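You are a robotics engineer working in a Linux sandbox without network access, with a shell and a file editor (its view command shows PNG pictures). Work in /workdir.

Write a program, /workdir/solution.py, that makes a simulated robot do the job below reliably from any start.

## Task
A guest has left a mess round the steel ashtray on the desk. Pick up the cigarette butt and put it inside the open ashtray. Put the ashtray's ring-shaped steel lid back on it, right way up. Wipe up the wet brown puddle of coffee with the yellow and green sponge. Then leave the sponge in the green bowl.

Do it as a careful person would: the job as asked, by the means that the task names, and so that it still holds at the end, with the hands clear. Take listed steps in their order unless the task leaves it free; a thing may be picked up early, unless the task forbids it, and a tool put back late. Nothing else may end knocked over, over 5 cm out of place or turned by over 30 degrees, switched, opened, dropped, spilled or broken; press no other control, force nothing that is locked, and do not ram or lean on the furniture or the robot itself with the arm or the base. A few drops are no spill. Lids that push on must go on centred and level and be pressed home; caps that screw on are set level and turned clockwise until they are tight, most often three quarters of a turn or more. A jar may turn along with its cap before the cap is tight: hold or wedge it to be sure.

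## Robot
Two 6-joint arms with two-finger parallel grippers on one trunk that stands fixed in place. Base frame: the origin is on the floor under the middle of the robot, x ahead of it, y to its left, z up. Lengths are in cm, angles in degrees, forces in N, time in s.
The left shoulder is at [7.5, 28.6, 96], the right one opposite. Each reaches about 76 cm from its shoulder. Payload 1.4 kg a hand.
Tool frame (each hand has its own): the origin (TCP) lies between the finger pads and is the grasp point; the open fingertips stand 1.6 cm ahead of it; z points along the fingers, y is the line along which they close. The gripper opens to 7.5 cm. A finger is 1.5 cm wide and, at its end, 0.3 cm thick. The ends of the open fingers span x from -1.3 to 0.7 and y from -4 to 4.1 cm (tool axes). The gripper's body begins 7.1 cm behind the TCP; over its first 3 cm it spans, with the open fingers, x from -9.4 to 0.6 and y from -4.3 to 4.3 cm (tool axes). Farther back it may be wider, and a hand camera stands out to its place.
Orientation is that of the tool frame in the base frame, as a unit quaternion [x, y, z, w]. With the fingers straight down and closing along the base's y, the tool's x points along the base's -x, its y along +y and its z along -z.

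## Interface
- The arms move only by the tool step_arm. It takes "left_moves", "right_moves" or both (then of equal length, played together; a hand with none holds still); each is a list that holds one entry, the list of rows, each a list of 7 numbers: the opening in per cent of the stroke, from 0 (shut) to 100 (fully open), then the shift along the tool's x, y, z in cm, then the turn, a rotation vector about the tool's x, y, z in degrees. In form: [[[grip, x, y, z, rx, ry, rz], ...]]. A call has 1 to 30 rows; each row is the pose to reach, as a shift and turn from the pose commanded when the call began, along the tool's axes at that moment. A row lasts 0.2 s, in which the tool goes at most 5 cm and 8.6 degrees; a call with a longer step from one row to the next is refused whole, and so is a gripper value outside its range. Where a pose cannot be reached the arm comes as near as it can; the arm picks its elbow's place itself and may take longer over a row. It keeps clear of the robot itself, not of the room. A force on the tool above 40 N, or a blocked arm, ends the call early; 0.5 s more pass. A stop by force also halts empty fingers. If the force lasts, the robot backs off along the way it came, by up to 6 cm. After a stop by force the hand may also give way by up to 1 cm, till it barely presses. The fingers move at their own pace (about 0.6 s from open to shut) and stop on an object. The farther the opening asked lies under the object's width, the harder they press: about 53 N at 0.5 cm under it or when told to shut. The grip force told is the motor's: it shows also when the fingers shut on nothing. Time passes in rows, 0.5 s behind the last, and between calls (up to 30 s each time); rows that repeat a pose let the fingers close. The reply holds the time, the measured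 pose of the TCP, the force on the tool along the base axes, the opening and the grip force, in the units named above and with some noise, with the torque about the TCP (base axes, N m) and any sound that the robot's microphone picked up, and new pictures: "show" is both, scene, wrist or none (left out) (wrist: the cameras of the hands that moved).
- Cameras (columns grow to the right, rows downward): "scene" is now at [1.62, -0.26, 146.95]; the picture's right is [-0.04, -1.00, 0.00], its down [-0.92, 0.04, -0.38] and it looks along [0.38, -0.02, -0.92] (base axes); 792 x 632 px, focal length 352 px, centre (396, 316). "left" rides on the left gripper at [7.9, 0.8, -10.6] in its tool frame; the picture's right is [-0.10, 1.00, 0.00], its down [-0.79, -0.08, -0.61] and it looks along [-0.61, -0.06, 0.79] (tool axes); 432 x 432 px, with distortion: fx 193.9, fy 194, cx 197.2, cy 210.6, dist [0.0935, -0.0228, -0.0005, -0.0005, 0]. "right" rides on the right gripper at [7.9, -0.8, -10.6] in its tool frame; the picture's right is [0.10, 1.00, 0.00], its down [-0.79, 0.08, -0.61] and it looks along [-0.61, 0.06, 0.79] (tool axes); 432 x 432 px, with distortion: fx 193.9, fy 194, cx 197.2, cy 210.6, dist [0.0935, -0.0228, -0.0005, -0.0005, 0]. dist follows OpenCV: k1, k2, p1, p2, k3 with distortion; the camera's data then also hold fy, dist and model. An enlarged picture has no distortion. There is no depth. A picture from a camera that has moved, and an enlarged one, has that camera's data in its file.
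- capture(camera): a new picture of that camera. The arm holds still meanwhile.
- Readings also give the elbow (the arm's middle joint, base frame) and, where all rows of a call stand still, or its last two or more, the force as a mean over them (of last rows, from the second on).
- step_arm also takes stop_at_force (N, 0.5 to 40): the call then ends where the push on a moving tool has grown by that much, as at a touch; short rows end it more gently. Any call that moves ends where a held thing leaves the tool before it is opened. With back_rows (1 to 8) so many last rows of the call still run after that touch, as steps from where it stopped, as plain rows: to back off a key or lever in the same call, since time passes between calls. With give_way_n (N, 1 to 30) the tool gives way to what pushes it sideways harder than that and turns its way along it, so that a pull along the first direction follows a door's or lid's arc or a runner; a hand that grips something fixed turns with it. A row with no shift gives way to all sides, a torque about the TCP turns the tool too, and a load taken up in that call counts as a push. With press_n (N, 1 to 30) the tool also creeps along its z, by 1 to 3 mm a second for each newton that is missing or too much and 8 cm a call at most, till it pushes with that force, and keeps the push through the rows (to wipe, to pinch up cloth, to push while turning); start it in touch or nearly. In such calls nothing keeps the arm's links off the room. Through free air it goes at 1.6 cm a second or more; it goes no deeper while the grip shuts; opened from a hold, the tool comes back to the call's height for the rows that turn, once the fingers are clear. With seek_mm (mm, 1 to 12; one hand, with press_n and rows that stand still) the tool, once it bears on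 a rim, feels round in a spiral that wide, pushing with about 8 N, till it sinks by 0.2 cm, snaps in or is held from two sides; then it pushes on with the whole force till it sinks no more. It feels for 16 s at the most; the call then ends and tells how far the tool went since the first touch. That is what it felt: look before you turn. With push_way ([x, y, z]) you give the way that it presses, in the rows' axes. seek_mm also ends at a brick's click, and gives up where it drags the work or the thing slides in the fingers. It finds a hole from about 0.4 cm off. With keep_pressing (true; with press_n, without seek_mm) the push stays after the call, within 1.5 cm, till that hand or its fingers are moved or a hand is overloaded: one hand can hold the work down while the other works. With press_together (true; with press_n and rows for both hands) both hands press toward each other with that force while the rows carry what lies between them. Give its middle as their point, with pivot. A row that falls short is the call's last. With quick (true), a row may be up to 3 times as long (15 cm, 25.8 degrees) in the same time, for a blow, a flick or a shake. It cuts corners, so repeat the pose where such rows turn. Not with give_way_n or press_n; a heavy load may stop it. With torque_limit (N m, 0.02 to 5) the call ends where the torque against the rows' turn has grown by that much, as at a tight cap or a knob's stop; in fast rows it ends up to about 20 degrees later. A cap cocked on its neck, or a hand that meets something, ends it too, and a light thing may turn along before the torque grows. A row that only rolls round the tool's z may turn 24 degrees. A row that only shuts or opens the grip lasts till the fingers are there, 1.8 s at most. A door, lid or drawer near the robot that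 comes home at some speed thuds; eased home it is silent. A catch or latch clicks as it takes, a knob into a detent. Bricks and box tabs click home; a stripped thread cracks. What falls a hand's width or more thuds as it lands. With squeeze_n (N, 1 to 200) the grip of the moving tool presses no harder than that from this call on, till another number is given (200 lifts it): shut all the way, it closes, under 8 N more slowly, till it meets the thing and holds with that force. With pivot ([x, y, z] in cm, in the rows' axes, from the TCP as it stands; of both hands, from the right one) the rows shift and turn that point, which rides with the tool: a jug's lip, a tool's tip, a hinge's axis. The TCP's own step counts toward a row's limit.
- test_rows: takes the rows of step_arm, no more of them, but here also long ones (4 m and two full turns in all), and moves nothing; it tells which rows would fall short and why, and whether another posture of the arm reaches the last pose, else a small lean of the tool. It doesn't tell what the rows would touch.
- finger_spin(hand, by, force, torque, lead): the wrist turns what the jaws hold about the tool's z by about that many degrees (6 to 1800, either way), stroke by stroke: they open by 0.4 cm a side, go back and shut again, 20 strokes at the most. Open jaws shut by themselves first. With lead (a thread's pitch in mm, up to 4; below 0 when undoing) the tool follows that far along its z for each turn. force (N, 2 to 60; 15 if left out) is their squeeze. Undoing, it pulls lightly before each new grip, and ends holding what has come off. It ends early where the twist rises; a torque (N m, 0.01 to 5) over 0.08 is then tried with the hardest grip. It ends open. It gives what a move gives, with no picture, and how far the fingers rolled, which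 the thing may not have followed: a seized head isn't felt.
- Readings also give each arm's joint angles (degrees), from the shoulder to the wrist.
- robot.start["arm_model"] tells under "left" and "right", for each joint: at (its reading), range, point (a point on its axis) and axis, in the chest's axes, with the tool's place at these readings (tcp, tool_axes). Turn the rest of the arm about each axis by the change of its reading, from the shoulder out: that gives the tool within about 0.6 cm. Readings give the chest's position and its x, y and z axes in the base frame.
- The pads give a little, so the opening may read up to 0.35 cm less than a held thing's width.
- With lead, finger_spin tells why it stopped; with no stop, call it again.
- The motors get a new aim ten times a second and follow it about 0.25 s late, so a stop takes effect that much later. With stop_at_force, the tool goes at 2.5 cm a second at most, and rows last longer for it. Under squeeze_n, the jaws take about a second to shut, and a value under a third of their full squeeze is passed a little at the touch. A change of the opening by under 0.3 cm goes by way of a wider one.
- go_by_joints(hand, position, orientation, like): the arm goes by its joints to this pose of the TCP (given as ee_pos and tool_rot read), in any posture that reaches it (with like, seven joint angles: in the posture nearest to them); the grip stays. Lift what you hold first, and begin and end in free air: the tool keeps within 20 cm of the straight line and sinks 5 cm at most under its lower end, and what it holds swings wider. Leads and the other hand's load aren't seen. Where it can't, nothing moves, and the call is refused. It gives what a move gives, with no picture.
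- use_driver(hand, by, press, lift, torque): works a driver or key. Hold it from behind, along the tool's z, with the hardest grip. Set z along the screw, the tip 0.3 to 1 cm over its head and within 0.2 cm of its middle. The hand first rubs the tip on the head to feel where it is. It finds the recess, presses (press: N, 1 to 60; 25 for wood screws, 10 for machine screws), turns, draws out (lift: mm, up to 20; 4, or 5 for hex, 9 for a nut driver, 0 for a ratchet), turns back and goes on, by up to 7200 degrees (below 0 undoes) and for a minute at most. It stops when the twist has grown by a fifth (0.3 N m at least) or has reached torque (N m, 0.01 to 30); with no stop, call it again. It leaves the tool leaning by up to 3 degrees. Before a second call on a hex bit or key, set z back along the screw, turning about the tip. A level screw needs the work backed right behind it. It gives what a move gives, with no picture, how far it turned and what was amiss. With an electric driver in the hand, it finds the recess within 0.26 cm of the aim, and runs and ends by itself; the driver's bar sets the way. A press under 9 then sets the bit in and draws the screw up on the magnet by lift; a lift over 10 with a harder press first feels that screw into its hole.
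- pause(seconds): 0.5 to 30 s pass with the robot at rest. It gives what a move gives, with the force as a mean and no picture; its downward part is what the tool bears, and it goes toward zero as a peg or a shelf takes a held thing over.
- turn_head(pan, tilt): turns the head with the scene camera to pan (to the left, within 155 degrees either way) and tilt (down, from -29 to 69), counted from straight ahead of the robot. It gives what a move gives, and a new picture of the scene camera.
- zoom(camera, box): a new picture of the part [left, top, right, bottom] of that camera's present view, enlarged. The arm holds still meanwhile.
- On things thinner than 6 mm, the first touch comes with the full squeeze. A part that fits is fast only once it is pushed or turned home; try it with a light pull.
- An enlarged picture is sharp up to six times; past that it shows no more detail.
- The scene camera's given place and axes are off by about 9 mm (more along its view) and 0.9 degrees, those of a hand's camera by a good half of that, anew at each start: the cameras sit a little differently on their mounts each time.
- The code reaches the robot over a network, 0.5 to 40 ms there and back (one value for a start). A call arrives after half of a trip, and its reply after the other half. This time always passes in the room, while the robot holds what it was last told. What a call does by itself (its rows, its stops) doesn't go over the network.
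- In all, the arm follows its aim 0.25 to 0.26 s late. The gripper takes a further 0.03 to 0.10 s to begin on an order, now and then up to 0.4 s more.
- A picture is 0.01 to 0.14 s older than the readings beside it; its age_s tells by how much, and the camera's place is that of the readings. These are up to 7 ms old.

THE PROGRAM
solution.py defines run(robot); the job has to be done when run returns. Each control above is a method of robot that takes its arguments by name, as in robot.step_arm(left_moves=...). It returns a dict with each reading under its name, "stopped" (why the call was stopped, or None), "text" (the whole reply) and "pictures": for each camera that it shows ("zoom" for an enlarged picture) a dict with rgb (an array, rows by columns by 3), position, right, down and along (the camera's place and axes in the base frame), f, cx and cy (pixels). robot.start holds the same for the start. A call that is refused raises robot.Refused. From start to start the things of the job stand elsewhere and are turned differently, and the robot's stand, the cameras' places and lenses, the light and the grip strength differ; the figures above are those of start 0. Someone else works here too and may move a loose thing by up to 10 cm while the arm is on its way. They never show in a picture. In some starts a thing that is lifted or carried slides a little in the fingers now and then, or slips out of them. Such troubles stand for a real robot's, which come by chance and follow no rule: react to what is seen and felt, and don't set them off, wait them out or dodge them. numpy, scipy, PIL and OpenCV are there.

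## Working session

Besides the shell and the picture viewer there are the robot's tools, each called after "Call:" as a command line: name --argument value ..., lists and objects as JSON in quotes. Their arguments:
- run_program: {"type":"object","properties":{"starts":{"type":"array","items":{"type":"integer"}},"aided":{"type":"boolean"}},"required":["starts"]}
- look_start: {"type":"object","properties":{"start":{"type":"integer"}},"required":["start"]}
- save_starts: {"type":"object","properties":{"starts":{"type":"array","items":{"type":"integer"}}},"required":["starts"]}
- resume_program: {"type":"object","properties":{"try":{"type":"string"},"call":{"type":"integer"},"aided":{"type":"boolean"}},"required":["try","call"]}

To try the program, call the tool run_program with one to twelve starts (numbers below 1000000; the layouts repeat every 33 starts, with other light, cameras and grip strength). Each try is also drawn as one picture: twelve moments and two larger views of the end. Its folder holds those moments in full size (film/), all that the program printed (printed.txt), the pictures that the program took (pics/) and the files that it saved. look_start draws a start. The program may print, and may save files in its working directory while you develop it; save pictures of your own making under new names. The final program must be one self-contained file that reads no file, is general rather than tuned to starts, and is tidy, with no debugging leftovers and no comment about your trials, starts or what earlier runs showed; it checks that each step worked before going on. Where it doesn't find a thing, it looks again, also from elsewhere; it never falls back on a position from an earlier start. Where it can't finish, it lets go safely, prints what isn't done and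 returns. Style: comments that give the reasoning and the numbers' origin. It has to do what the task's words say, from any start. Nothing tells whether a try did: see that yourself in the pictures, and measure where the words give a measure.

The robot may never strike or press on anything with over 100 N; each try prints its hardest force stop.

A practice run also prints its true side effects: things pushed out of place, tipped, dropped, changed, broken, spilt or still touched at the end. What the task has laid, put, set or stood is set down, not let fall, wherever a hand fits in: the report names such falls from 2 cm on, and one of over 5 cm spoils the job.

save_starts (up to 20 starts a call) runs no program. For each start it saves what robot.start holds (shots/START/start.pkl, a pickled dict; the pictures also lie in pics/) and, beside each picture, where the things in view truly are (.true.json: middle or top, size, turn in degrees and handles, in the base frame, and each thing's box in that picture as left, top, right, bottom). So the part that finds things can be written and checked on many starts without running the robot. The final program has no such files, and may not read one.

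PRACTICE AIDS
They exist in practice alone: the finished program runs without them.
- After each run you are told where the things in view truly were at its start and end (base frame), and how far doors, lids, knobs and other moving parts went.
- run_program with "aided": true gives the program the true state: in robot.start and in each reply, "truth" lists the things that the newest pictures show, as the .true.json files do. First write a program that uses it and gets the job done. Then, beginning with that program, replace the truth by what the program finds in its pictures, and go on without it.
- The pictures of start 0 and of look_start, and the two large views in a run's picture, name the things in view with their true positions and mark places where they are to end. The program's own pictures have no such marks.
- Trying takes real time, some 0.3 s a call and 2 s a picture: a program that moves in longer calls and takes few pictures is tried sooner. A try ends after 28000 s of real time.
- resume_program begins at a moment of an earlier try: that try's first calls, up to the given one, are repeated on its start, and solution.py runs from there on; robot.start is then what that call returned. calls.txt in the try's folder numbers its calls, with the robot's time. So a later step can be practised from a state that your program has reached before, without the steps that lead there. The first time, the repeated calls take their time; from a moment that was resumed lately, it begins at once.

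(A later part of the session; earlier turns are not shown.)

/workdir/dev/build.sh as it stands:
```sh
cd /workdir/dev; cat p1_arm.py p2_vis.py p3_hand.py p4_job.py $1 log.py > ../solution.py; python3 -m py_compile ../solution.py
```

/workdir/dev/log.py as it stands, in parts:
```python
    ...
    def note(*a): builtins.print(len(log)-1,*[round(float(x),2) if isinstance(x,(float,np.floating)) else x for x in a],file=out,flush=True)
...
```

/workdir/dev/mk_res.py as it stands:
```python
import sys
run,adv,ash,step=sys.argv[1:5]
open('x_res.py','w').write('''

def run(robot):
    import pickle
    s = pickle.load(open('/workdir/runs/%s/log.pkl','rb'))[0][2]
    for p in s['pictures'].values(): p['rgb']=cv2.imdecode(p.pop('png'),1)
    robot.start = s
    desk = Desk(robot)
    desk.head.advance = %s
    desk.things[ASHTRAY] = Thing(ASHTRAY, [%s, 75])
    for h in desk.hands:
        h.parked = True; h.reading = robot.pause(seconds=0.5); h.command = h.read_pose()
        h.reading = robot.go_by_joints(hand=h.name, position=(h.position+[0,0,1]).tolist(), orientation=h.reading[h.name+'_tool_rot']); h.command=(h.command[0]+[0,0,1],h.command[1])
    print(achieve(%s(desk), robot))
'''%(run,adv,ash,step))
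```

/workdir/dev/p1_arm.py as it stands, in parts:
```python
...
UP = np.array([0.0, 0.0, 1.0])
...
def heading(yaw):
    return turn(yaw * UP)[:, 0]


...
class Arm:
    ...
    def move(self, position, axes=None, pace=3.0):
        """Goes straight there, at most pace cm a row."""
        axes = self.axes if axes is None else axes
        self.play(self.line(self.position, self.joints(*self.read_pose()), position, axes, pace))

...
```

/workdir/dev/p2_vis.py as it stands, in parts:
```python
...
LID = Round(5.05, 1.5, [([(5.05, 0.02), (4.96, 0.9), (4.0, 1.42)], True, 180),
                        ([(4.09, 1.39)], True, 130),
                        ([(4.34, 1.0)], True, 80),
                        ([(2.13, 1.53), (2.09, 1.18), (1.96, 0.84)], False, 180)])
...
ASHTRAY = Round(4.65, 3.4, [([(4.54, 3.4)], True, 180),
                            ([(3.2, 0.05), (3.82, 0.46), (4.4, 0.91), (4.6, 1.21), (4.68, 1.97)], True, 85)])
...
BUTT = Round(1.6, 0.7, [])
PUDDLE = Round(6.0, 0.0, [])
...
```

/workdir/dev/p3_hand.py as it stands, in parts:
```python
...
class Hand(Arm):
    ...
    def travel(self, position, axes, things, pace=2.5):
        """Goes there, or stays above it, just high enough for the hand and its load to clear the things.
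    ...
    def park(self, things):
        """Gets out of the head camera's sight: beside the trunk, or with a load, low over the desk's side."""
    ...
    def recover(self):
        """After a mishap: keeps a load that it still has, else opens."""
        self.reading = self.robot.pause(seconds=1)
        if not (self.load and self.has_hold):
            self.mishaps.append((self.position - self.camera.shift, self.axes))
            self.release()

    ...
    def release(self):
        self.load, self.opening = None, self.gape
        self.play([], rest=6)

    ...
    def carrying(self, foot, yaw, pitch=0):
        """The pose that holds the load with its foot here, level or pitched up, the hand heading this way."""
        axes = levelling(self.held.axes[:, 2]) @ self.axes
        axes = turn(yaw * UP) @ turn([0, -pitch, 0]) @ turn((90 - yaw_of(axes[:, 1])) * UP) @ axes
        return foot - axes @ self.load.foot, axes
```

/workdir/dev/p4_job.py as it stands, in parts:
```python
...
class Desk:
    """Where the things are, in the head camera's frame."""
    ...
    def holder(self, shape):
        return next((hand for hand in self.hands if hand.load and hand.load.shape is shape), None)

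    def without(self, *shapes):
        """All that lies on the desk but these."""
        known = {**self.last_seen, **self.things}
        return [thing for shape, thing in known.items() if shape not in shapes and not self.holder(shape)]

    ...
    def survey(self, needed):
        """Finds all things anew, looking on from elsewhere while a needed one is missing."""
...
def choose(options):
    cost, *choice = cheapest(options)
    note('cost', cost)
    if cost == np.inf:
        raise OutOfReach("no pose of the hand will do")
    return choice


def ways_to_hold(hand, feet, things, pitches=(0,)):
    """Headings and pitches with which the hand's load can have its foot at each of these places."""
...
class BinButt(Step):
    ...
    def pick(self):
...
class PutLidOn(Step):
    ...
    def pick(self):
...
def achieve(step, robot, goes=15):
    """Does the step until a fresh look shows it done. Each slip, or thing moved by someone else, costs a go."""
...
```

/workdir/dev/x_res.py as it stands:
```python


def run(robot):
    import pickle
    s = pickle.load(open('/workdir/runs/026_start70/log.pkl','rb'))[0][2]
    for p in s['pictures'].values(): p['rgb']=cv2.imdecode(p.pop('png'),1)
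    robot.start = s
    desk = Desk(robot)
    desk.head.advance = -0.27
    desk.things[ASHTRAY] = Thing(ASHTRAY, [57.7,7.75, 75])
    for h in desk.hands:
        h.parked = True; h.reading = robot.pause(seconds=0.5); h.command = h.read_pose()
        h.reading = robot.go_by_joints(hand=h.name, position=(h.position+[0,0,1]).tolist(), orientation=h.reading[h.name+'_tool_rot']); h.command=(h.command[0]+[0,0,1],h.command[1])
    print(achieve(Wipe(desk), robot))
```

View /workdir/dev/ver.png

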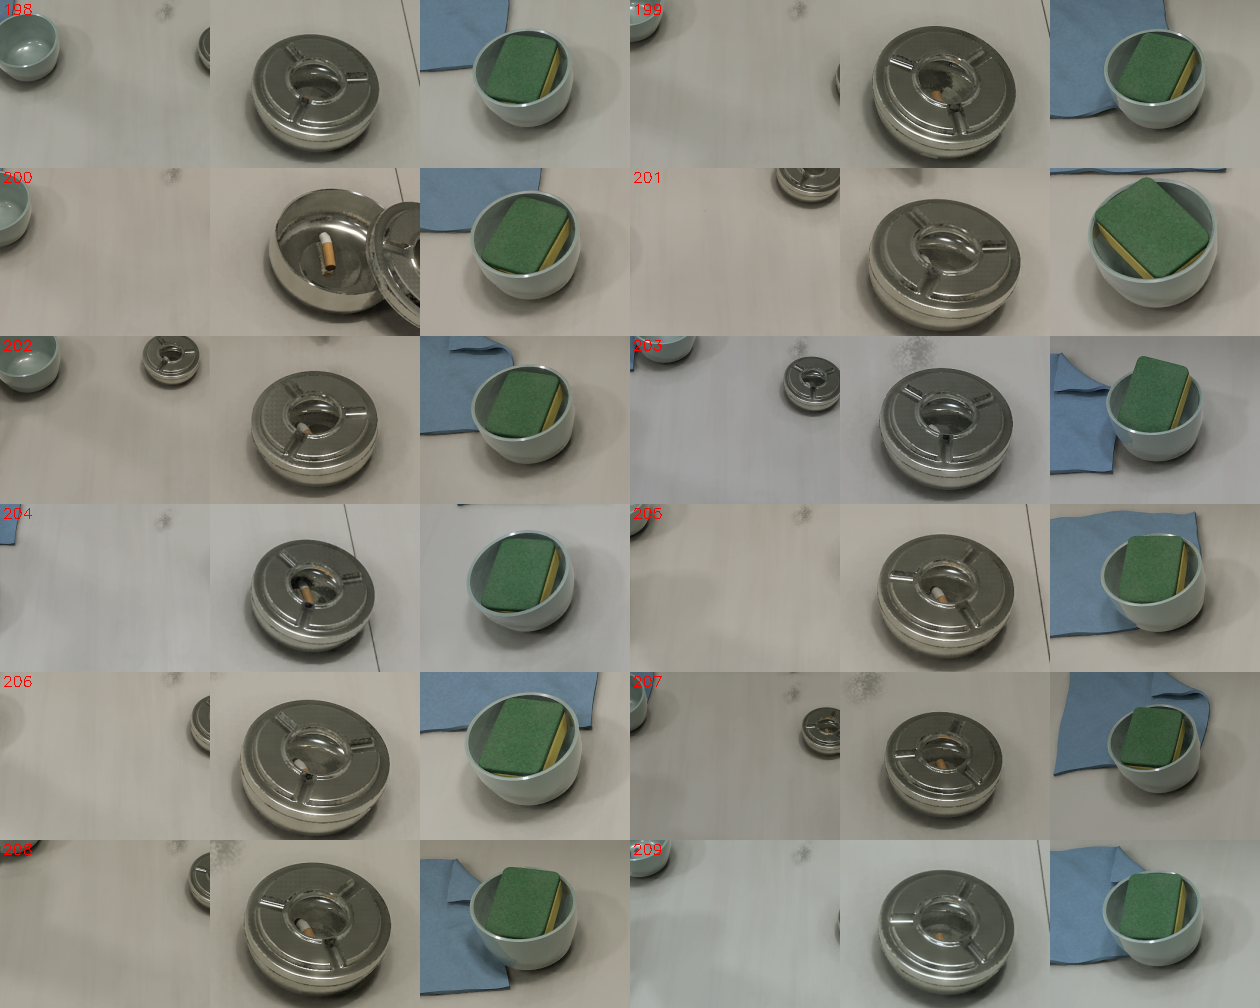

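```bash
cd /workdir/dev; sed -n 128,142p ../runs/039_start200/calls.txt; head -22 ../runs/043_start200/notes.txt | cut -c1-160; cat ../runs/040_start200/calls.txt | tail -3; sed -n 84,96p ../runs/037_start57/calls.txt; grep -n "advance\|TROUBLE\|plan lid\|ashtray head" ../runs/037_start57/notes.txt | cut -c1-170
```

```text
128 166.9 s zoom
129 167.4 s zoom
130 167.9 s zoom
131 168.2 s zoom
132 169.8 s step_arm
133 171.8 s step_arm
134 173.3 s pause
135 175.4 s step_arm
136 177.4 s step_arm
137 180.3 s step_arm
138 181.4 s turn_head
139 181.4 s zoom
140 181.9 s zoom
141 182.7 s zoom
142 183.1 s zoom
5   fit 0 bowl head [53.9  17.29 74.53] n [-0.51  0.13] d [ 0.3   0.09 -0.47] s 0.83 true [53.5, 18.0, 78.5] 0
6   fit 1 lid head [34.65 -6.6  74.02] n [0.39 0.11] d [ 0.3   0.   -0.98] s 0.82 true [34.2, -6.2, 75.7] 0
7   fit 2 ashtray head [ 53.46 -24.39  74.21] n [-0.2  -0.29] d [ 0.56 -0.29 -0.79] s 0.73 true [53.3, -23.8, 76.7] 0
8   fit 3 sponge head [33.59 11.38 74.22] n [-0.83 -0.04] d [ 0.32  0.05 -0.78] s 0.9 true [33.1, 11.8, 76.6] None
8 advance -1.07
10   fit 4 bowl head [53.28 17.28 75.41] n [-0.46  0.2 ] d [-0.32 -0.27  0.41] s 0.83 true [53.5, 18.0, 78.5] 0
11   fit 5 lid head [34.03 -6.6  74.92] n [ 0.51 -0.14] d [ 0.03  0.   -0.08] s 0.8 true [34.2, -6.2, 75.7] 0
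12   fit 6 ashtray head [ 52.86 -24.43  75.09] n [-0.21  0.26] d [-0.04  0.02  0.09] s 0.74 true [53.3, -23.8, 76.7] 0
13   fit 7 sponge head [33.   11.37 75.06] n [-0.95  0.35] d [-0.04 -0.1   0.06] s 0.89 true [33.1, 11.8, 76.6] None
13    puddle? [62.63 51.86 75.  ] 23.36 0.19 0.23
13    puddle? [49.09  0.85 75.  ] 40.31 0.72 0.44
15 cost -1.82
15 plan lid right [0.45 3.5  1.6 ] [ 34.29  29.22 121.05   9.75   0.72  -1.97]
18    tip 70 0.24 13.24 96.09
18    tip 70 0.26 15.11 130.68
20    tip 95 0.19 15.15 89.97
20    tip 94 0.22 17.21 138.08
20 mount right [ 0.28 -0.42 -0.99 -0.06 -0.04 -0.18] [ 0.06 -0.19  0.17 -0.6  -0.5   0.3   0.23  0.53]
22    side True 0.66 0.48
22   fit 8 lid hand [34.04 -5.24 75.12] n [ 1.54 -3.25] d [0.03 1.35 0.12] s 0.66 true [34.2, -6.2, 75.7] 0
22 sight [34.25 -5.68 74.85] shift [ 0.24  0.91 -0.15] sag [-3.56  0.56  0.  ]
24    side True 0.7 0.45
99 129.0 s step_arm
100 132.3 s step_arm
101 133.4 s turn_head
84 108.8 s step_arm
85 108.8 s zoom
86 111.3 s step_arm
87 114.0 s step_arm
88 115.6 s pause
89 117.7 s step_arm
90 119.4 s step_arm
91 122.4 s step_arm
92 123.4 s turn_head
93 123.4 s zoom
94 124.0 s zoom
95 124.9 s zoom
96 125.3 s zoom
3:7   fit 2 ashtray head [ 41.6  -15.9   74.69] n [-0.21 -1.49] d [ 0.25  0.15 -0.31] s 0.73 true [41.2, -17.7, 76.7] 0
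7:9 advance -0.63
10:13   fit 6 ashtray head [ 41.34 -15.9   75.07] n [-0.85 -1.86] d [-0.01  0.15  0.07] s 0.71 true [41.2, -17.7, 76.7] 0
25:23 TROUBLE a thing seems to have been moved
28:32   fit 10 ashtray head [ 41.38 -15.95  74.99] n [-0.96 -1.39] d [ 0.03  0.1  -0.01] s 0.73 true [41.2, -17.7, 76.7] 0
61:68   fit 16 ashtray head [ 41.6  -15.72  75.46] n [ 1.21 -1.59] d [-0.45  0.33  0.46] s 0.72 true [41.7, -17.6, 76.7] 0
67:70 plan lid right [0.45 3.5  1.6 ] [40.36 42.   98.32 17.81 -0.39 -0.93]
89:87 TROUBLE stopped in row 12 (right hand): the held thing left the tool; the commanded pose is now the measured one
97:101   fit 29 ashtray head [ 41.89 -15.87  74.99] n [-0.47 -0.28] d [-0.04  0.05 -0.01] s 0.75 true [41.7, -17.6, 76.7] 0
100:101 plan lid left [ 0.45 -3.5   1.6 ] [-57.74  43.23 103.84   4.2   34.87 -84.03]
118:115 TROUBLE the fingers did not get round the lid's ring
126:129   fit 40 ashtray head [ 41.87 -15.86  75.03] n [-0.38 -0.32] d [0.02 0.02 0.03] s 0.74 true [41.7, -17.6, 76.7] 0
129:129 plan lid right [ 0.45 -3.5   1.6 ] [ 45.98  34.8  114.83  12.3  -28.81   5.11]
143:140 TROUBLE the fingers did not get round the lid's ring
148:151   fit 48 ashtray head [37.96 17.74 77.9 ] n [-3.91  0.06] d [-0.94 -0.86  2.9 ] s 0.27 true [41.8, -17.7, 76.7] 0
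149:152   fit 49 ashtray head [38.18 17.89 78.06] n [-6.87 -1.99] d [-0.72 -0.71  3.06] s 0.33 true [41.8, -17.7, 76.7] 0
152:155   fit 52 ashtray head [ 41.95 -15.98  75.08] n [-0.41 -0.14] d [ 0.09 -0.1   0.08] s 0.7 true [41.8, -17.7, 76.7] 0
155:155 plan lid left [ 0.45 -3.5   1.6 ] [-53.69  41.28 112.28 -14.14  26.04 -65.38]
174:176   fit 58 ashtray head [ 42.12 -16.    74.89] n [-1.06 -1.21] d [ 0.07  0.05 -0.11] s 0.72 true [41.9, -17.7, 76.7] 0
185:185   fit 63 ashtray head [ 41.98 -15.98  74.98] n [-0.08 -0.19] d [-0.02  0.06 -0.02] s 0.59 true [41.9, -17.7, 76.7] 0
266:286   fit 80 ashtray head [ 36.14 -31.66  73.45] n [-4.24 -1.96] d [ 0.74 -0.56 -1.55] s 0.18 true [41.8, -17.7, 76.7] 0
267:287   fit 81 ashtray head [ 35.77 -31.95  76.24] n [-20.42  12.08] d [ 0.37 -0.85  1.24] s 0.21 true [41.8, -17.7, 76.7] 0
```

```bash
cd /workdir/dev; python3 mk_res.py 043_start200 -1.07 "52.9,-24.4" PutLidOn; sh build.sh x_res.py; cat > x_lean.py <<'E'


def run(robot):
    desk = Desk(robot)
    rnd = np.random.default_rng(int(abs(robot.start['left_ee_pos'][0]) * 100))
    def truth():
        T = {t['name']: t for t in robot.zoom(camera='scene', box=[0, 0, 792, 632])['truth']}
        nan = dict(centre=[np.nan] * 3, tilt=-1)
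        a, l = T.get('corner ashtray', nan), T.get('corner ashtray lid', nan)
        return np.array(a['centre']), np.array(l['centre']), l['tilt']
    for k, r in enumerate([rnd.uniform(5.5, 8.5), rnd.uniform(0.9, 4.5), rnd.uniform(5, 9)]):
        step = PutLidOn(desk)
        ang = rnd.uniform(0, 360)
        for go in range(6):
            try:
                desk.fresh = False
                desk.survey(step.needs)
                hand = desk.holder(LID) or step.pick()
                foot = desk[ASHTRAY].crown + r * heading(ang)
                yaw, _ = choose(ways_to_hold(hand, [foot], desk.without(ASHTRAY, BUTT, PUDDLE)))
                hand.travel(*hand.carrying(foot + hand.camera.shift + 3 * UP, yaw), desk.without())
                hand.move(*hand.carrying(foot + hand.camera.shift + 1.8 * UP, yaw), pace=0.6)
                hand.release()
                hand.move(hand.position + 4 * UP, pace=1)
                break
            except Trouble as t:
                note('TROUBLE (setup)', t)
                for hand in desk.hands:
                    if not hand.parked: hand.recover()
        for hand in desk.hands: hand.park(desk.without()); hand.mishaps = []
        a0, l, tilt = truth()
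        note('SETUP', r, round(ang), 'lid', l - a0, tilt)
        desk.fresh = False
        ok = achieve(step, robot, 8)
        a, l, tilt = truth()
        note('RESULT', ok, 'lid', l - a, tilt, 'moved', a - a0)
E
```

```text
(no output)
```

Call:
resume_program --try "039_start200" --call 137 --aided true

```text
start 200: the program ran to its end; ended at 304 s after 97 calls; force stops 0; side effects: sponge was laid on the spill, not wiped over it; picture: runs/044_start200/film.png
truly, at the start (base frame, cm): cigarette butt middle [47.2, -13.3, 75.4], turned 76.0 degrees; corner ashtray middle [53.3, -23.8, 76.7], turned 17.0 degrees; corner ashtray lid middle [34.2, -6.2, 75.7], turned 143.0 degrees; sponge middle [33.1, 11.8, 76.6]; slop bowl middle [53.5, 18.0, 78.5], turned 111.0 degrees; middle desk drawer middle [48.0, -1.5, 63.8], slid to 0.0 (shut 0.0, open 29.0)
truly, at the end (base frame, cm): corner ashtray middle [54.0, -23.9, 76.7], turned 8.0 degrees; corner ashtray lid middle [54.0, -23.9, 78.3], turned 76.0 degrees; sponge middle [33.1, 11.8, 76.6]; slop bowl middle [53.5, 18.0, 78.5], turned 111.0 degrees; yellow flask middle [3.7, -60.7, 82.8], turned 180.0 degrees; right desk drawer middle [48.4, -41.2, 64.1], slid to 0.0 (shut 0.0, open 29.0)
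truly, parts that move: middle desk drawer slides from 0 (shut) to 290 (open) mm: 0 at the start, 0 to 0 on the way, 0 at the end; right desk drawer slides from 0 (shut) to 290 (open) mm: 0 at the start, 0 to 0 on the way, 0 at the end
True
```

```bash
cd /workdir/dev; grep -v "^[0-9]*   " ../runs/044_start200/notes.txt | cut -c1-170; sh build.sh x_lean.py
```

```text
12 lid on?
12 cost 0.8
12 plan lid right [0.45 3.5  1.6 ] [ 2.41 46.06 83.62 30.32  0.24 -0.66]
17 mount right [ 0.29 -0.42 -1.01 -0.06 -0.04 -0.19] [ 0.12 -0.2   0.06 -0.59 -0.65  0.32  0.43  0.51]
19 sight [ 54.39 -23.77  77.59] shift [0.72 0.7  0.04] sag [-3.04 -0.21  0.  ]
21 sight [ 54.36 -23.9   77.64] shift [0.69 0.57 0.09] sag [-2.84 -0.01  0.01]
29 sight [ 54.3  -23.89  77.61] shift [0.62 0.58 0.06] sag [-2.84 -0.01  0.01]
29 lid off [ 0.01 -0.03  0.11]
30 take 3.47 [ 54.36 -27.38  79.13] [-0.27  0.    1.55]
32 load [-0.08  3.3   1.63] [-0.33 -0.01 -0.94] 3.47
34 STOP stopped in row 10 (right hand): the held thing left the tool; the commanded pose is now th 1.48 0.1 [ 8.95 -1.71 -1.88]
34 TROUBLE stopped in row 10 (right hand): the held thing left the tool; the commanded pose is now the measured one
50 lid on?
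50 cost -1.71
50 plan lid right [0.45 3.5  1.6 ] [-16.65  44.64  96.4   16.82  35.99 -30.42]
52 sight [ 51.63 -31.23  77.1 ] shift [0.91 0.51 0.22] sag [-3.61 -1.2  -0.29]
54 sight [ 51.42 -31.38  77.33] shift [0.71 0.36 0.45] sag [-2.02 -0.48 -0.06]
62 sight [ 51.37 -31.16  77.28] shift [0.66 0.57 0.39] sag [-2.02 -0.48 -0.06]
62 lid off [-0.07  0.37 -0.3 ]
63 take 3.29 [ 52.42 -35.24  77.85] [-0.33 -0.35  1.35]
65 load [0.04 3.4  1.64] [-0.37 -0.07 -0.92] 3.29
73 lid on?
73 cost 0.0
76 load [0.03 3.4  1.62] [-0.37 -0.08 -0.92] 3.29
77 offset [ 0.23 -0.46  7.37] was [-0.06 -0.16  7.37]
79 sight [ 54.34 -23.85  75.2 ] shift [0.61 0.69 0.2 ] sag [-2.02 -0.48 -0.06]
81 offset [-0.07 -0.1   6.77] was [-0.21  0.02  6.77]
83 load [0.04 3.39 1.62] [-0.38 -0.08 -0.92] 3.29
84 offset [-0.05 -0.07  4.25] was [-0.03 -0.07  4.25]
85 down [-0.04 -0.1   0.05] [-1.73 -0.66  1.7 ]
86 down [ 0.07 -0.11 -0.24] [ 0.06 -0.2   2.31]
97 lid on? [0.   0.   2.55] 0.0
97 lid on? [0.   0.   2.55] 0.0
97 PRINT True
97 cpu 29.56
```

Call:
run_program --starts '[200,207,24,64,86,57,201,27]' --aided true

```text
start 200: the program ran to its end; ended at 850 s after 635 calls; force stops 0; side effects: sponge was laid on the spill, not wiped over it; picture: runs/045_start200/film.png
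truly, at the start (base frame, cm): cigarette butt middle [47.2, -13.3, 75.4], turned 76.0 degrees; corner ashtray middle [53.3, -23.8, 76.7], turned 17.0 degrees; corner ashtray lid middle [34.2, -6.2, 75.7], turned 143.0 degrees; sponge middle [33.1, 11.8, 76.6]; slop bowl middle [53.5, 18.0, 78.5], turned 111.0 degrees; middle desk drawer middle [48.0, -1.5, 63.8], slid to 0.0 (shut 0.0, open 29.0)
truly, at the end (base frame, cm): cigarette butt middle [47.2, -13.3, 75.4], turned 76.0 degrees; corner ashtray middle [54.4, -21.3, 76.7], turned 3.0 degrees; corner ashtray lid middle [54.6, -21.3, 78.3], turned -173.0 degrees; sponge middle [33.1, 11.8, 76.6]; slop bowl middle [53.5, 18.0, 78.5], turned 111.0 degrees; yellow flask middle [3.7, -60.7, 82.8], turned 180.0 degrees; right desk drawer middle [48.4, -41.2, 64.1], slid to 0.0 (shut 0.0, open 29.0)
truly, parts that move: middle desk drawer slides from 0 (shut) to 290 (open) mm: 0 at the start, 0 to 0 on the way, 0 at the end; right desk drawer slides from 0 (shut) to 290 (open) mm: 0 at the start, 0 to 0 on the way, 0 at the end; surface cleaner bottle trigger turns from 0 (shut) to 20 (open) degrees: -0 at the start, -0 to -0 on the way, -0 at the end; left desk drawer slides from 0 (shut) to 290 (open) mm: 0 at the start, 0 to 0 on the way, 0 at the end; kettle switch turns from 0 (shut) to 14 (open) degrees: 0 at the start, 0 to 0 on the way, 0 at the end; socket switch turns from -7 (shut) to 7 (open) degrees: -7 at the start, -7 to -7 on the way, -7 at the end

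start 207: the program ran to its end; ended at 562 s after 407 calls; force stops 0; side effects: sponge was laid on the spill, not wiped over it; picture: runs/045_start207/film.png
truly, at the start (base frame, cm): cigarette butt middle [40.6, -28.0, 75.4], turned -125.0 degrees; corner ashtray middle [62.8, -12.3, 76.7], turned 91.0 degrees; corner ashtray lid middle [44.2, 4.9, 75.7], turned -32.0 degrees; sponge middle [41.8, 26.8, 76.6]; slop bowl middle [67.7, 28.3, 78.7], turned 100.0 degrees; yellow flask middle [13.7, -55.7, 82.8], turned 180.0 degrees; lid middle [7.6, -65.9, 84.0], turned -130.0 degrees; crumpled tissue middle [11.4, -63.4, 73.9], its own corners [[9.7, -59.6, 76.3], [13.9, -59.4, 73.8], [14.9, -65.7, 75.7], [11.1, -66.8, 77.2]], 55% lying open; talc bottle middle [7.6, -65.9, 78.3], turned -130.0 degrees; black case lid middle [6.2, -70.9, 80.8], turned to -0.0 degrees (shut 0.0, open 120.0); black flip-top case middle [6.2, -70.9, 75.7], turned 180.0 degrees
truly, at the end (base frame, cm): cigarette butt middle [40.6, -28.0, 75.4], turned -125.0 degrees; corner ashtray middle [63.3, -12.0, 76.7], turned 92.0 degrees; corner ashtray lid middle [63.4, -11.9, 78.3], turned 33.0 degrees; sponge middle [41.8, 26.8, 76.6]; slop bowl middle [67.7, 28.3, 78.7], turned 100.0 degrees; flask cap middle [13.7, -55.7, 92.6], turned 180.0 degrees; yellow flask middle [13.7, -55.7, 82.8], turned 180.0 degrees
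truly, parts that move: black case lid turns from 0 (shut) to 120 (open) degrees: -0 at the start, -0 to -0 on the way, -0 at the end; right desk drawer slides from 0 (shut) to 290 (open) mm: 0 at the start, 0 to 0 on the way, 0 at the end; middle desk drawer slides from 0 (shut) to 290 (open) mm: 0 at the start, 0 to 0 on the way, 0 at the end; socket switch turns from -7 (shut) to 7 (open) degrees: -7 at the start, -7 to -7 on the way, -7 at the end; left desk drawer slides from 0 (shut) to 290 (open) mm: 0 at the start, 0 to 0 on the way, 0 at the end

start 24: the program ran to its end; ended at 451 s after 327 calls; force stops 0; side effects: sponge was laid on the spill, not wiped over it; picture: runs/045_start24/film.png
truly, at the start (base frame, cm): cigarette butt middle [39.2, -36.8, 75.4], turned -68.0 degrees; corner ashtray middle [41.2, -17.7, 76.7], turned 18.0 degrees; corner ashtray lid middle [37.9, 0.0, 75.7], turned -16.0 degrees; sponge middle [38.6, 16.1, 76.6]; slop bowl middle [62.8, 23.4, 78.7], turned 176.0 degrees
truly, at the end (base frame, cm): cigarette butt middle [39.2, -36.8, 75.4], turned -68.0 degrees; corner ashtray middle [41.6, -17.8, 76.7], turned 10.0 degrees; corner ashtray lid middle [41.5, -17.8, 78.3], turned 36.0 degrees; sponge middle [38.6, 16.1, 76.6]; slop bowl middle [62.8, 23.4, 78.7], turned 176.0 degrees; yellow flask middle [8.7, -60.7, 82.8], turned 180.0 degrees
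truly, parts that move: right desk drawer slides from 0 (shut) to 290 (open) mm: 0 at the start, 0 to 0 on the way, 0 at the end; middle desk drawer slides from 0 (shut) to 290 (open) mm: 0 at the start, 0 to 0 on the way, 0 at the end; left desk drawer slides from 0 (shut) to 290 (open) mm: 0 at the start, 0 to 0 on the way, 0 at the end; kettle switch turns from 0 (shut) to 14 (open) degrees: 0 at the start, 0 to 0 on the way, 0 at the end

start 64: the program ran to its end; ended at 333 s after 267 calls; force stops 0; side effects: sponge was laid on the spill, not wiped over it; picture: runs/045_start64/film.png
truly, at the start (base frame, cm): cigarette butt middle [36.2, -26.7, 75.4], turned 168.0 degrees; corner ashtray middle [58.6, -23.0, 76.7], turned 122.0 degrees; corner ashtray lid middle [38.9, -12.5, 75.7], turned 122.0 degrees; sponge middle [39.1, 19.5, 76.6]; slop bowl middle [63.1, 23.3, 78.7], turned -177.0 degrees
truly, at the end (base frame, cm): cigarette butt middle [36.2, -26.7, 75.4], turned 168.0 degrees; corner ashtray middle [58.5, -23.5, 76.7], turned 118.0 degrees; corner ashtray lid middle [58.6, -23.6, 78.3], turned 122.0 degrees; sponge middle [39.1, 19.5, 76.6]; slop bowl middle [63.1, 23.3, 78.7], turned -177.0 degrees; yellow flask middle [8.7, -60.7, 82.8], turned 180.0 degrees
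truly, parts that move: right desk drawer slides from 0 (shut) to 290 (open) mm: 0 at the start, 0 to 0 on the way, 0 at the end; middle desk drawer slides from 0 (shut) to 290 (open) mm: 0 at the start, 0 to 0 on the way, 0 at the end; socket switch turns from -7 (shut) to 7 (open) degrees: -7 at the start, -7 to -7 on the way, -7 at the end

start 86: the program ran to its end; ended at 415 s after 304 calls; force stops 0; side effects: sponge was laid on the spill, not wiped over it; picture: runs/045_start86/film.png
truly, at the start (base frame, cm): cigarette butt middle [36.9, -11.5, 75.4], turned 12.0 degrees; corner ashtray middle [53.9, -6.7, 76.7], turned 77.0 degrees; corner ashtray lid middle [38.2, -2.1, 75.7], turned 68.0 degrees; sponge middle [38.9, 16.7, 76.6]; slop bowl middle [49.2, 30.7, 78.5], turned -151.0 degrees
truly, at the end (base frame, cm): cigarette butt middle [36.9, -11.5, 75.4], turned 12.0 degrees; corner ashtray middle [53.9, -7.2, 76.7], turned 75.0 degrees; corner ashtray lid middle [53.9, -7.2, 78.3], turned -59.0 degrees; sponge middle [38.9, 16.7, 76.6]; slop bowl middle [49.2, 30.7, 78.5], turned -151.0 degrees; yellow flask middle [8.7, -55.7, 82.8], turned 180.0 degrees
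truly, parts that move: right desk drawer slides from 0 (shut) to 290 (open) mm: 0 at the start, 0 to 0 on the way, 0 at the end; middle desk drawer slides from 0 (shut) to 290 (open) mm: 0 at the start, 0 to 0 on the way, 0 at the end; socket switch turns from -7 (shut) to 7 (open) degrees: -7 at the start, -7 to -7 on the way, -7 at the end; black case lid turns from 0 (shut) to 120 (open) degrees: -0 at the start, -0 to -0 on the way, -0 at the end; left desk drawer slides from 0 (shut) to 290 (open) mm: 0 at the start, 0 to 0 on the way, 0 at the end; kettle switch turns from 0 (shut) to 14 (open) degrees: 0 at the start, 0 to 0 on the way, 0 at the end

start 57: the program ran to its end; ended at 1208 s after 977 calls; force stops 0; side effects: sponge was laid on the spill, not wiped over it; picture: runs/045_start57/film.png
truly, at the start (base frame, cm): cigarette butt middle [39.2, -36.8, 75.4], turned -68.0 degrees; corner ashtray middle [41.2, -17.7, 76.7], turned 18.0 degrees; corner ashtray lid middle [37.9, 0.0, 75.7], turned -16.0 degrees; sponge middle [38.6, 16.1, 76.6]; slop bowl middle [62.8, 23.4, 78.7], turned 176.0 degrees
truly, at the end (base frame, cm): cigarette butt middle [39.2, -36.8, 75.4], turned -68.0 degrees; corner ashtray middle [41.4, -24.4, 76.7], turned 0.0 degrees; corner ashtray lid middle [42.0, -25.3, 81.0], turned 42.0 degrees; sponge middle [38.6, 16.1, 76.6]; slop bowl middle [62.8, 23.4, 78.7], turned 176.0 degrees; right desk drawer middle [53.4, -41.2, 64.1], slid to 0.0 (shut 0.0, open 29.0); middle desk drawer middle [53.0, -1.5, 63.8], slid to 0.0 (shut 0.0, open 29.0); used napkin middle [82.7, -10.6, 77.0], its own corners [[75.5, -11.0, 78.7], [82.1, -4.3, 75.3], [90.0, -10.5, 75.1], [84.2, -13.9, 82.4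]], 58% lying open
truly, parts that move: right desk drawer slides from 0 (shut) to 290 (open) mm: 0 at the start, 0 to 0 on the way, 0 at the end; middle desk drawer slides from 0 (shut) to 290 (open) mm: 0 at the start, 0 to 0 on the way, 0 at the end; left desk drawer slides from 0 (shut) to 290 (open) mm: 0 at the start, 0 to 0 on the way, 0 at the end; kettle switch turns from 0 (shut) to 14 (open) degrees: 0 at the start, 0 to 0 on the way, 0 at the end

start 201: the program ran to its end; ended at 486 s after 394 calls; force stops 0; side effects: sponge was laid on the spill, not wiped over it; picture: runs/045_start201/film.png
truly, at the start (base frame, cm): cigarette butt middle [49.0, -21.8, 75.4], turned -25.0 degrees; corner ashtray middle [66.5, -21.1, 76.7], turned 169.0 degrees; corner ashtray lid middle [41.5, -13.0, 75.7], turned -178.0 degrees; sponge middle [39.2, 14.7, 76.6]; slop bowl middle [51.6, 14.2, 78.5], turned -90.0 degrees; middle desk drawer middle [53.0, -11.5, 63.8], slid to 0.0 (shut 0.0, open 29.0)
truly, at the end (base frame, cm): cigarette butt middle [49.0, -21.8, 75.4], turned -25.0 degrees; corner ashtray middle [65.0, -21.0, 76.7], turned 173.0 degrees; corner ashtray lid middle [65.0, -21.0, 78.3], turned -141.0 degrees; sponge middle [39.2, 14.7, 76.6]; slop bowl middle [51.6, 14.2, 78.5], turned -90.0 degrees; yellow flask middle [8.7, -70.7, 82.8], turned 180.0 degrees
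truly, parts that move: middle desk drawer slides from 0 (shut) to 290 (open) mm: 0 at the start, 0 to 0 on the way, 0 at the end; right desk drawer slides from 0 (shut) to 290 (open) mm: 0 at the start, 0 to 0 on the way, 0 at the end

start 27: the program ran to its end; ended at 402 s after 297 calls; force stops 0; side effects: sponge was laid on the spill, not wiped over it; picture: runs/045_start27/film.png
truly, at the start (base frame, cm): cigarette butt middle [40.3, -8.5, 75.4], turned 10.0 degrees; corner ashtray middle [39.7, -17.9, 76.7], turned 170.0 degrees; corner ashtray lid middle [33.1, 1.6, 75.7], turned -97.0 degrees; sponge middle [39.5, 22.1, 76.6]; slop bowl middle [63.2, 15.3, 78.5], turned -9.0 degrees; middle desk drawer middle [48.0, 3.5, 63.8], slid to 0.0 (shut 0.0, open 29.0)
truly, at the end (base frame, cm): cigarette butt middle [40.4, -9.0, 75.4], turned 13.0 degrees; corner ashtray middle [40.3, -17.6, 76.7], turned 160.0 degrees; corner ashtray lid middle [40.2, -17.7, 78.3], turned 86.0 degrees; sponge middle [39.5, 22.1, 76.6]; slop bowl middle [63.2, 15.3, 78.5], turned -9.0 degrees; yellow flask middle [3.7, -55.7, 82.8], turned -180.0 degrees; crumpled tissue middle [1.4, -63.4, 73.9], its own corners [[-0.3, -59.6, 76.3], [3.9, -59.4, 73.8], [4.9, -65.7, 75.7], [1.1, -66.8, 77.2]], 55% lying open; right desk drawer middle [48.4, -36.2, 64.1], slid to 0.0 (shut 0.0, open 29.0); talc bottle middle [-2.4, -65.9, 78.3], turned -130.0 degrees
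truly, parts that move: middle desk drawer slides from 0 (shut) to 290 (open) mm: 0 at the start, 0 to 0 on the way, 0 at the end; right desk drawer slides from 0 (shut) to 290 (open) mm: 0 at the start, 0 to 0 on the way, 0 at the end; socket switch turns from -7 (shut) to 7 (open) degrees: -7 at the start, -7 to -7 on the way, -7 at the end
```

```bash
cd /workdir/dev; grep "TROUBLE\|RESULT\|SETUP" ../runs/045*/notes.txt | sed 's#../runs/045_start##; s#/notes.txt##' | cut -c1-110
```

```text
200:41 SETUP 6.69 202 lid [-7.  -2.2  0.9] 22
200:63 TROUBLE stopped in row 5 (right hand): the held thing left the tool; the commanded pose is now the meas
200:88 TROUBLE stopped in row 4 (right hand): the held thing left the tool; the commanded pose is now the meas
200:116 TROUBLE stopped in row 6 (right hand): the held thing left the tool; the commanded pose is now the mea
200:142 TROUBLE stopped in row 6 (right hand): the held thing left the tool; the commanded pose is now the mea
200:168 TROUBLE stopped in row 2 (right hand): the held thing left the tool; the commanded pose is now the mea
200:197 TROUBLE stopped in row 7 (right hand): the held thing left the tool; the commanded pose is now the mea
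200:214 RESULT False lid [-2.6 -7.   0.9] 22 moved [0.3 0.4 0. ]
200:252 SETUP 2.18 258 lid [-1.6 -4.9  1.1] 26
200:285 TROUBLE a thing is no longer where it was seen
200:324 TROUBLE a thing is no longer where it was seen
200:363 TROUBLE a thing is no longer where it was seen
200:414 TROUBLE a thing seems to have been moved
200:453 TROUBLE a thing is no longer where it was seen
200:516 RESULT True lid [0.1 0.  1.6] 0 moved [0.3 1.1 0. ]
200:539 TROUBLE (setup) stopped in row 6 (right hand): the held thing left the tool; the commanded pose is now
200:577 SETUP 7.46 341 lid [ 6.9 -3.6  0.9] 22
200:635 RESULT True lid [0.2 0.  1.6] 0 moved [-0.1  0.1  0. ]
201:31 TROUBLE (setup) stopped in row 6 (right hand): the held thing left the tool; the commanded pose is now 
201:54 TROUBLE (setup) no pose of the hand will do
201:62 TROUBLE (setup) no pose of the hand will do
201:69 TROUBLE (setup) no pose of the hand will do
201:76 TROUBLE (setup) no pose of the hand will do
201:83 TROUBLE (setup) no pose of the hand will do
201:86 SETUP 6.91 49 lid [-17.8 -15.4   1.9] 3
201:117 RESULT True lid [ 0.1 -0.1  1.6] 0 moved [0.1 0.  0. ]
201:148 SETUP 1.43 159 lid [-1.5  1.6  2. ] 12
201:173 TROUBLE stopped in row 6 (right hand): the held thing left the tool; the commanded pose is now the mea
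201:246 RESULT True lid [0.1 0.1 1.6] 0 moved [0.2 0.1 0. ]
201:264 TROUBLE (setup) no pose of the hand will do
201:273 TROUBLE (setup) no pose of the hand will do
201:280 TROUBLE (setup) no pose of the hand will do
201:287 TROUBLE (setup) no pose of the hand will do
201:294 TROUBLE (setup) no pose of the hand will do
201:301 TROUBLE (setup) no pose of the hand will do
201:304 SETUP 8.43 11 lid [-17.  -16.1   2. ] 4
201:329 TROUBLE stopped in row 3 (right hand): the held thing left the tool; the commanded pose is now the mea
201:394 RESULT True lid [0.  0.  1.6] 0 moved [-0.8  0.3  0. ]
207:42 SETUP 7.07 310 lid [ 3.2 -4.1  1.1] 26
207:89 TROUBLE a thing seems to have been moved
207:177 RESULT True lid [0.1 0.  1.6] 0 moved [0.4 0.1 0. ]
207:208 SETUP 0.99 344 lid [1.3 0.4 2.1] 11
207:264 RESULT True lid [0.  0.  1.6] 0 moved [0.  0.3 0. ]
207:295 SETUP 8.35 242 lid [-3.3 -5.8  1. ] 24
207:407 RESULT True lid [0.1 0.1 1.6] 0 moved [0.3 0.3 0. ]
24:41 SETUP 6.09 142 lid [-5.   3.9  1. ] 24
24:97 RESULT True lid [0.1 0.  1.6] 0 moved [-0.2 -0.1  0. ]
24:125 SETUP 2.89 129 lid [-3.9  3.3  1.2] 26
24:183 RESULT True lid [0.1 0.1 1.6] 0 moved [-0.1  0.   0. ]
24:210 SETUP 5.18 121 lid [-3.1  4.2  1.1] 26
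24:327 RESULT True lid [-0.1  0.   1.6] 0 moved [0.  0.2 0. ]
27:43 SETUP 7.78 110 lid [-2.9  7.5  0.8] 22
27:69 TROUBLE stopped in row 5 (right hand): the held thing left the tool; the commanded pose is now the measu
27:127 RESULT True lid [-0.1  0.   1.6] 0 moved [ 0.  -0.1  0. ]
27:152 SETUP 1.27 360 lid [1.  0.2 2.1] 8
27:207 RESULT True lid [0.  0.1 1.6] 0 moved [0.  0.4 0. ]
27:223 TROUBLE (setup) stopped in row 6 (right hand): the held thing left the tool; the commanded pose is now 
27:255 SETUP 6.73 177 lid [-11.1  -0.2  -1. ] 0
27:297 RESULT True lid [-0.1 -0.1  1.6] 0 moved [0.3 0.  0. ]
57:42 SETUP 6.1 345 lid [6.8 5.8 0.8] 21
57:64 TROUBLE stopped in row 6 (right hand): the held thing left the tool; the commanded pose is now the measu
57:75 TROUBLE stopped in row 12 (right hand): the held thing left the tool; the commanded pose is now the meas
57:188 RESULT True lid [0.2 0.  1.6] 0 moved [ 0.8 -0.4  0. ]
57:215 SETUP 1.46 235 lid [-1.7 -1.1  2.1] 11
57:246 TROUBLE stopped in row 14 (right hand): the held thing left the tool; the commanded pose is now the mea
57:281 TROUBLE no pose of the hand will do
57:316 TROUBLE a thing is no longer where it was seen
57:352 TROUBLE a thing is no longer where it was seen
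57:383 TROUBLE no pose of the hand will do
57:417 TROUBLE a thing is no longer where it was seen
57:468 TROUBLE a thing is no longer where it was seen
57:500 RESULT False lid [ 0.6 -0.9  4.3] 62 moved [-0.1 -0.1  0. ]
57:529 TROUBLE (setup) no pose of the hand will do
57:558 TROUBLE (setup) no pose of the hand will do
57:589 TROUBLE (setup) no pose of the hand will do
57:623 TROUBLE (setup) a thing is no longer where it was seen
57:659 TROUBLE (setup) a thing is no longer where it was seen
57:713 TROUBLE (setup) a thing seems to have been moved
57:718 SETUP 5.31 222 lid [ 0.6 -0.9  4.3] 62
57:765 TROUBLE a thing is no longer where it was seen
57:794 TROUBLE the right arm fell short
57:818 TROUBLE the right arm fell short
57:844 TROUBLE the right arm fell short
57:872 TROUBLE the right arm fell short
57:898 TROUBLE the right arm fell short
57:922 TROUBLE the right arm fell short
57:948 TROUBLE the right arm fell short
57:974 TROUBLE the right arm fell short
57:977 RESULT False lid [ 0.6 -0.9  4.3] 62 moved [0. 0. 0.]
64:41 SETUP 5.72 171 lid [-6.   1.3  1. ] 24
64:94 RESULT True lid [-0.1 -0.1  1.6] 0 moved [0. 0. 0.]
64:122 SETUP 4.32 276 lid [-0.3 -4.9  1.2] 26
64:177 RESULT True lid [-0.1  0.   1.6] 0 moved [-0.2  0.   0. ]
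64:198 TROUBLE (setup) no pose of the hand will do
64:207 TROUBLE (setup) no pose of the hand will do
64:214 TROUBLE (setup) no pose of the hand will do
64:221 TROUBLE (setup) no pose of the hand will do
64:228 TROUBLE (setup) no pose of the hand will do
64:235 TROUBLE (setup) no pose of the hand will do
64:238 SETUP 7.97 345 lid [ -9.7 -13.2   2. ] 4
64:267 RESULT True lid [ 0.1 -0.1  1.6] 0 moved [ 0.  -0.1  0. ]
86:42 SETUP 7.21 107 lid [-2.8  7.9  0.8] 21
86:105 RESULT True lid [0.1 0.  1.6] 0 moved [-0.1 -0.1  0. ]
86:135 SETUP 4.07 48 lid [3.2 4.1 1.1] 26
86:208 RESULT True lid [0.  0.  1.6] 0 moved [ 0.  -0.1  0. ]
86:238 SETUP 8.45 324 lid [ 6.5 -4.4  0.8] 22
86:304 RESULT True lid [0.  0.  1.6] 0 moved [-0.2  0.1  0. ]
```

```bash
cd /workdir/dev; grep -v "^[0-9]*   " ../runs/045_start200/notes.txt | awk '$1<215' | grep -v "sight\|lid on" | cut -c1-170; cat seq.py; cat slips2.py
```

```text
8 advance -1.12
14 cost -1.82
14 plan lid right [0.45 3.5  1.6 ] [ 34.28  29.21 121.06   9.74   0.72  -1.97]
19 mount right [ 0.29 -0.42 -1.   -0.06 -0.04 -0.18] [ 0.15 -0.19  0.11 -0.61 -0.66  0.29  0.37  0.55]
30 lid off [ 0.09  0.03 -0.15]
31 take 3.27 [36.23 -8.65 76.79] [-0.39  0.52  2.74]
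33 load [0.03 3.3  1.88] [-0.34 -0.02 -0.94] 3.27
33 cost 0.0
41 SETUP 6.69 202 lid [-7.  -2.2  0.9] 22
52 cost -1.79
52 plan lid right [0.45 3.5  1.6 ] [ -3.45  24.48 136.38 -20.82   4.3   14.64]
61 lid off [ 0.32  0.31 -0.14]
62 take 3.04 [ 45.3  -29.72  77.94] [-0.5  -0.73  2.02]
63 STOP stopped in row 5 (right hand): the held thing left the tool; the commanded pose is now the 1.58 0.1 [3.7 1.  0.4]
63 TROUBLE stopped in row 5 (right hand): the held thing left the tool; the commanded pose is now the measured one
78 cost -1.46
78 plan lid right [0.45 3.5  1.6 ] [ -8.33  28.2  129.64 -17.68  21.03 -13.94]
87 lid off [ 0.45  0.25 -0.12]
88 STOP stopped in row 4 (right hand): the held thing left the tool; the commanded pose is now the 2.13 1.6 [-2.03 -0.21  1.22]
88 TROUBLE stopped in row 4 (right hand): the held thing left the tool; the commanded pose is now the measured one
103 cost 1.25
103 plan lid right [0.45 3.5  1.6 ] [-10.6   32.86 118.3   -3.87  35.76 -43.91]
112 lid off [ 0.48  0.37 -0.35]
113 take 3.33 [ 49.64 -30.47  78.97] [-3.24  0.2   1.38]
115 load [-0.05  3.43  2.11] [-0.32 -0.03 -0.95] 3.32
116 STOP stopped in row 6 (right hand): the held thing left the tool; the commanded pose is now the 2.12 0.0 [ 0.47  0.13 -2.83]
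116 TROUBLE stopped in row 6 (right hand): the held thing left the tool; the commanded pose is now the measured one
131 cost 1.71
131 plan lid right [ 0.45 -3.5   1.6 ] [ 12.75  22.09 140.02 -22.43   3.5  -12.8 ]
140 lid off [ 0.47  0.18 -0.12]
141 take 3.28 [ 42.74 -21.26  77.79] [-1.64 -0.15  1.15]
142 STOP stopped in row 6 (right hand): the held thing left the tool; the commanded pose is now the 1.49 0.2 [-0.47  0.38 -3.36]
142 TROUBLE stopped in row 6 (right hand): the held thing left the tool; the commanded pose is now the measured one
157 cost 1.58
157 plan lid right [ 0.45 -3.5   1.6 ] [ 14.05  23.14 135.7  -19.24  -6.23  16.81]
167 lid off [ 0.34 -0.08 -0.25]
168 STOP stopped in row 2 (right hand): the held thing left the tool; the commanded pose is now the 2.4 10.6 [-1.07  0.28  2.21]
168 TROUBLE stopped in row 2 (right hand): the held thing left the tool; the commanded pose is now the measured one
183 cost 1.1
183 plan lid right [ 0.45 -3.5   1.6 ] [ 15.58  23.32 137.72 -20.28   0.87 -12.97]
192 lid off [ 0.42  0.07 -0.18]
193 take 3.05 [ 43.16 -19.85  77.85] [-0.46  0.44  1.73]
195 load [-0.02 -3.44  1.8 ] [-0.38  0.19 -0.91] 3.05
197 STOP stopped in row 7 (right hand): the held thing left the tool; the commanded pose is now the 1.85 0.0 [-4.   0.4 -1.3]
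197 TROUBLE stopped in row 7 (right hand): the held thing left the tool; the commanded pose is now the measured one
214 RESULT False lid [-2.6 -7.   0.9] 22 moved [0.3 0.4 0. ]
from ver import *
C,Z=load('/workdir/runs/'+sys.argv[1]); a,b=int(sys.argv[2]),int(sys.argv[3])
print(' '.join(f'{c[0]}{c[2][0]}' for c in C if a<=c[0]<=b))
T=[tile(z[1],str(z[0][0]),200,180) for z in Z if a<=z[0][0]<=b and z[0][2]=='zoom' and z[2]['f']>(700 if z[2]['position'][2]>130 else 0)]
while len(T)%7: T.append(T[0]*0)
cv2.imwrite(sys.argv[4] if len(sys.argv)>4 else 'a.png',np.vstack([np.hstack(T[i:i+7]) for i in range(0,len(T),7)]))
import glob,re,sys,numpy as np,pickle
rows=[]
for f in sorted(glob.glob('/workdir/runs/0[123]*/notes.txt')):
    if f[14:17] in ('015','025'): continue
    cur='?'; tilt=0
    for l in open(f):
        if ' plan ' in l:
            cur=l.split()[2]
            if cur=='lid':
                j=[float(x) for x in l[l.rindex('[')+1:l.rindex(']')].split()]
                lean=np.degrees(np.arccos(np.cos(np.radians(180-sum(j[1:4])))*np.cos(np.radians(j[4]))))
        if 'handover' in l: cur='h'
        if 'lid hand' in l and 'true' in l: tilt=int(l.split()[-1])
        if ' take ' in l and cur=='lid': rows.append([f[14:-10],lean,tilt,float(l.split()[2]),0])
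        if cur=='lid' and 'TROUBLE' in l and ('left the tool' in l or 'slipped' in l or 'shifted' in l): rows[-1][-1]=1
for name,sel in (('upright',lambda r:r[2]<5),('upturned',lambda r:r[2]>170)):
    for a,b in ((0,22),(22,28),(28,34),(34,60)):
        S=[r for r in rows if sel(r) and a<=r[1]<b]
        print(name,a,b,len(S),'slips',sum(r[4] for r in S),[r[0] for r in S if r[4]])
```

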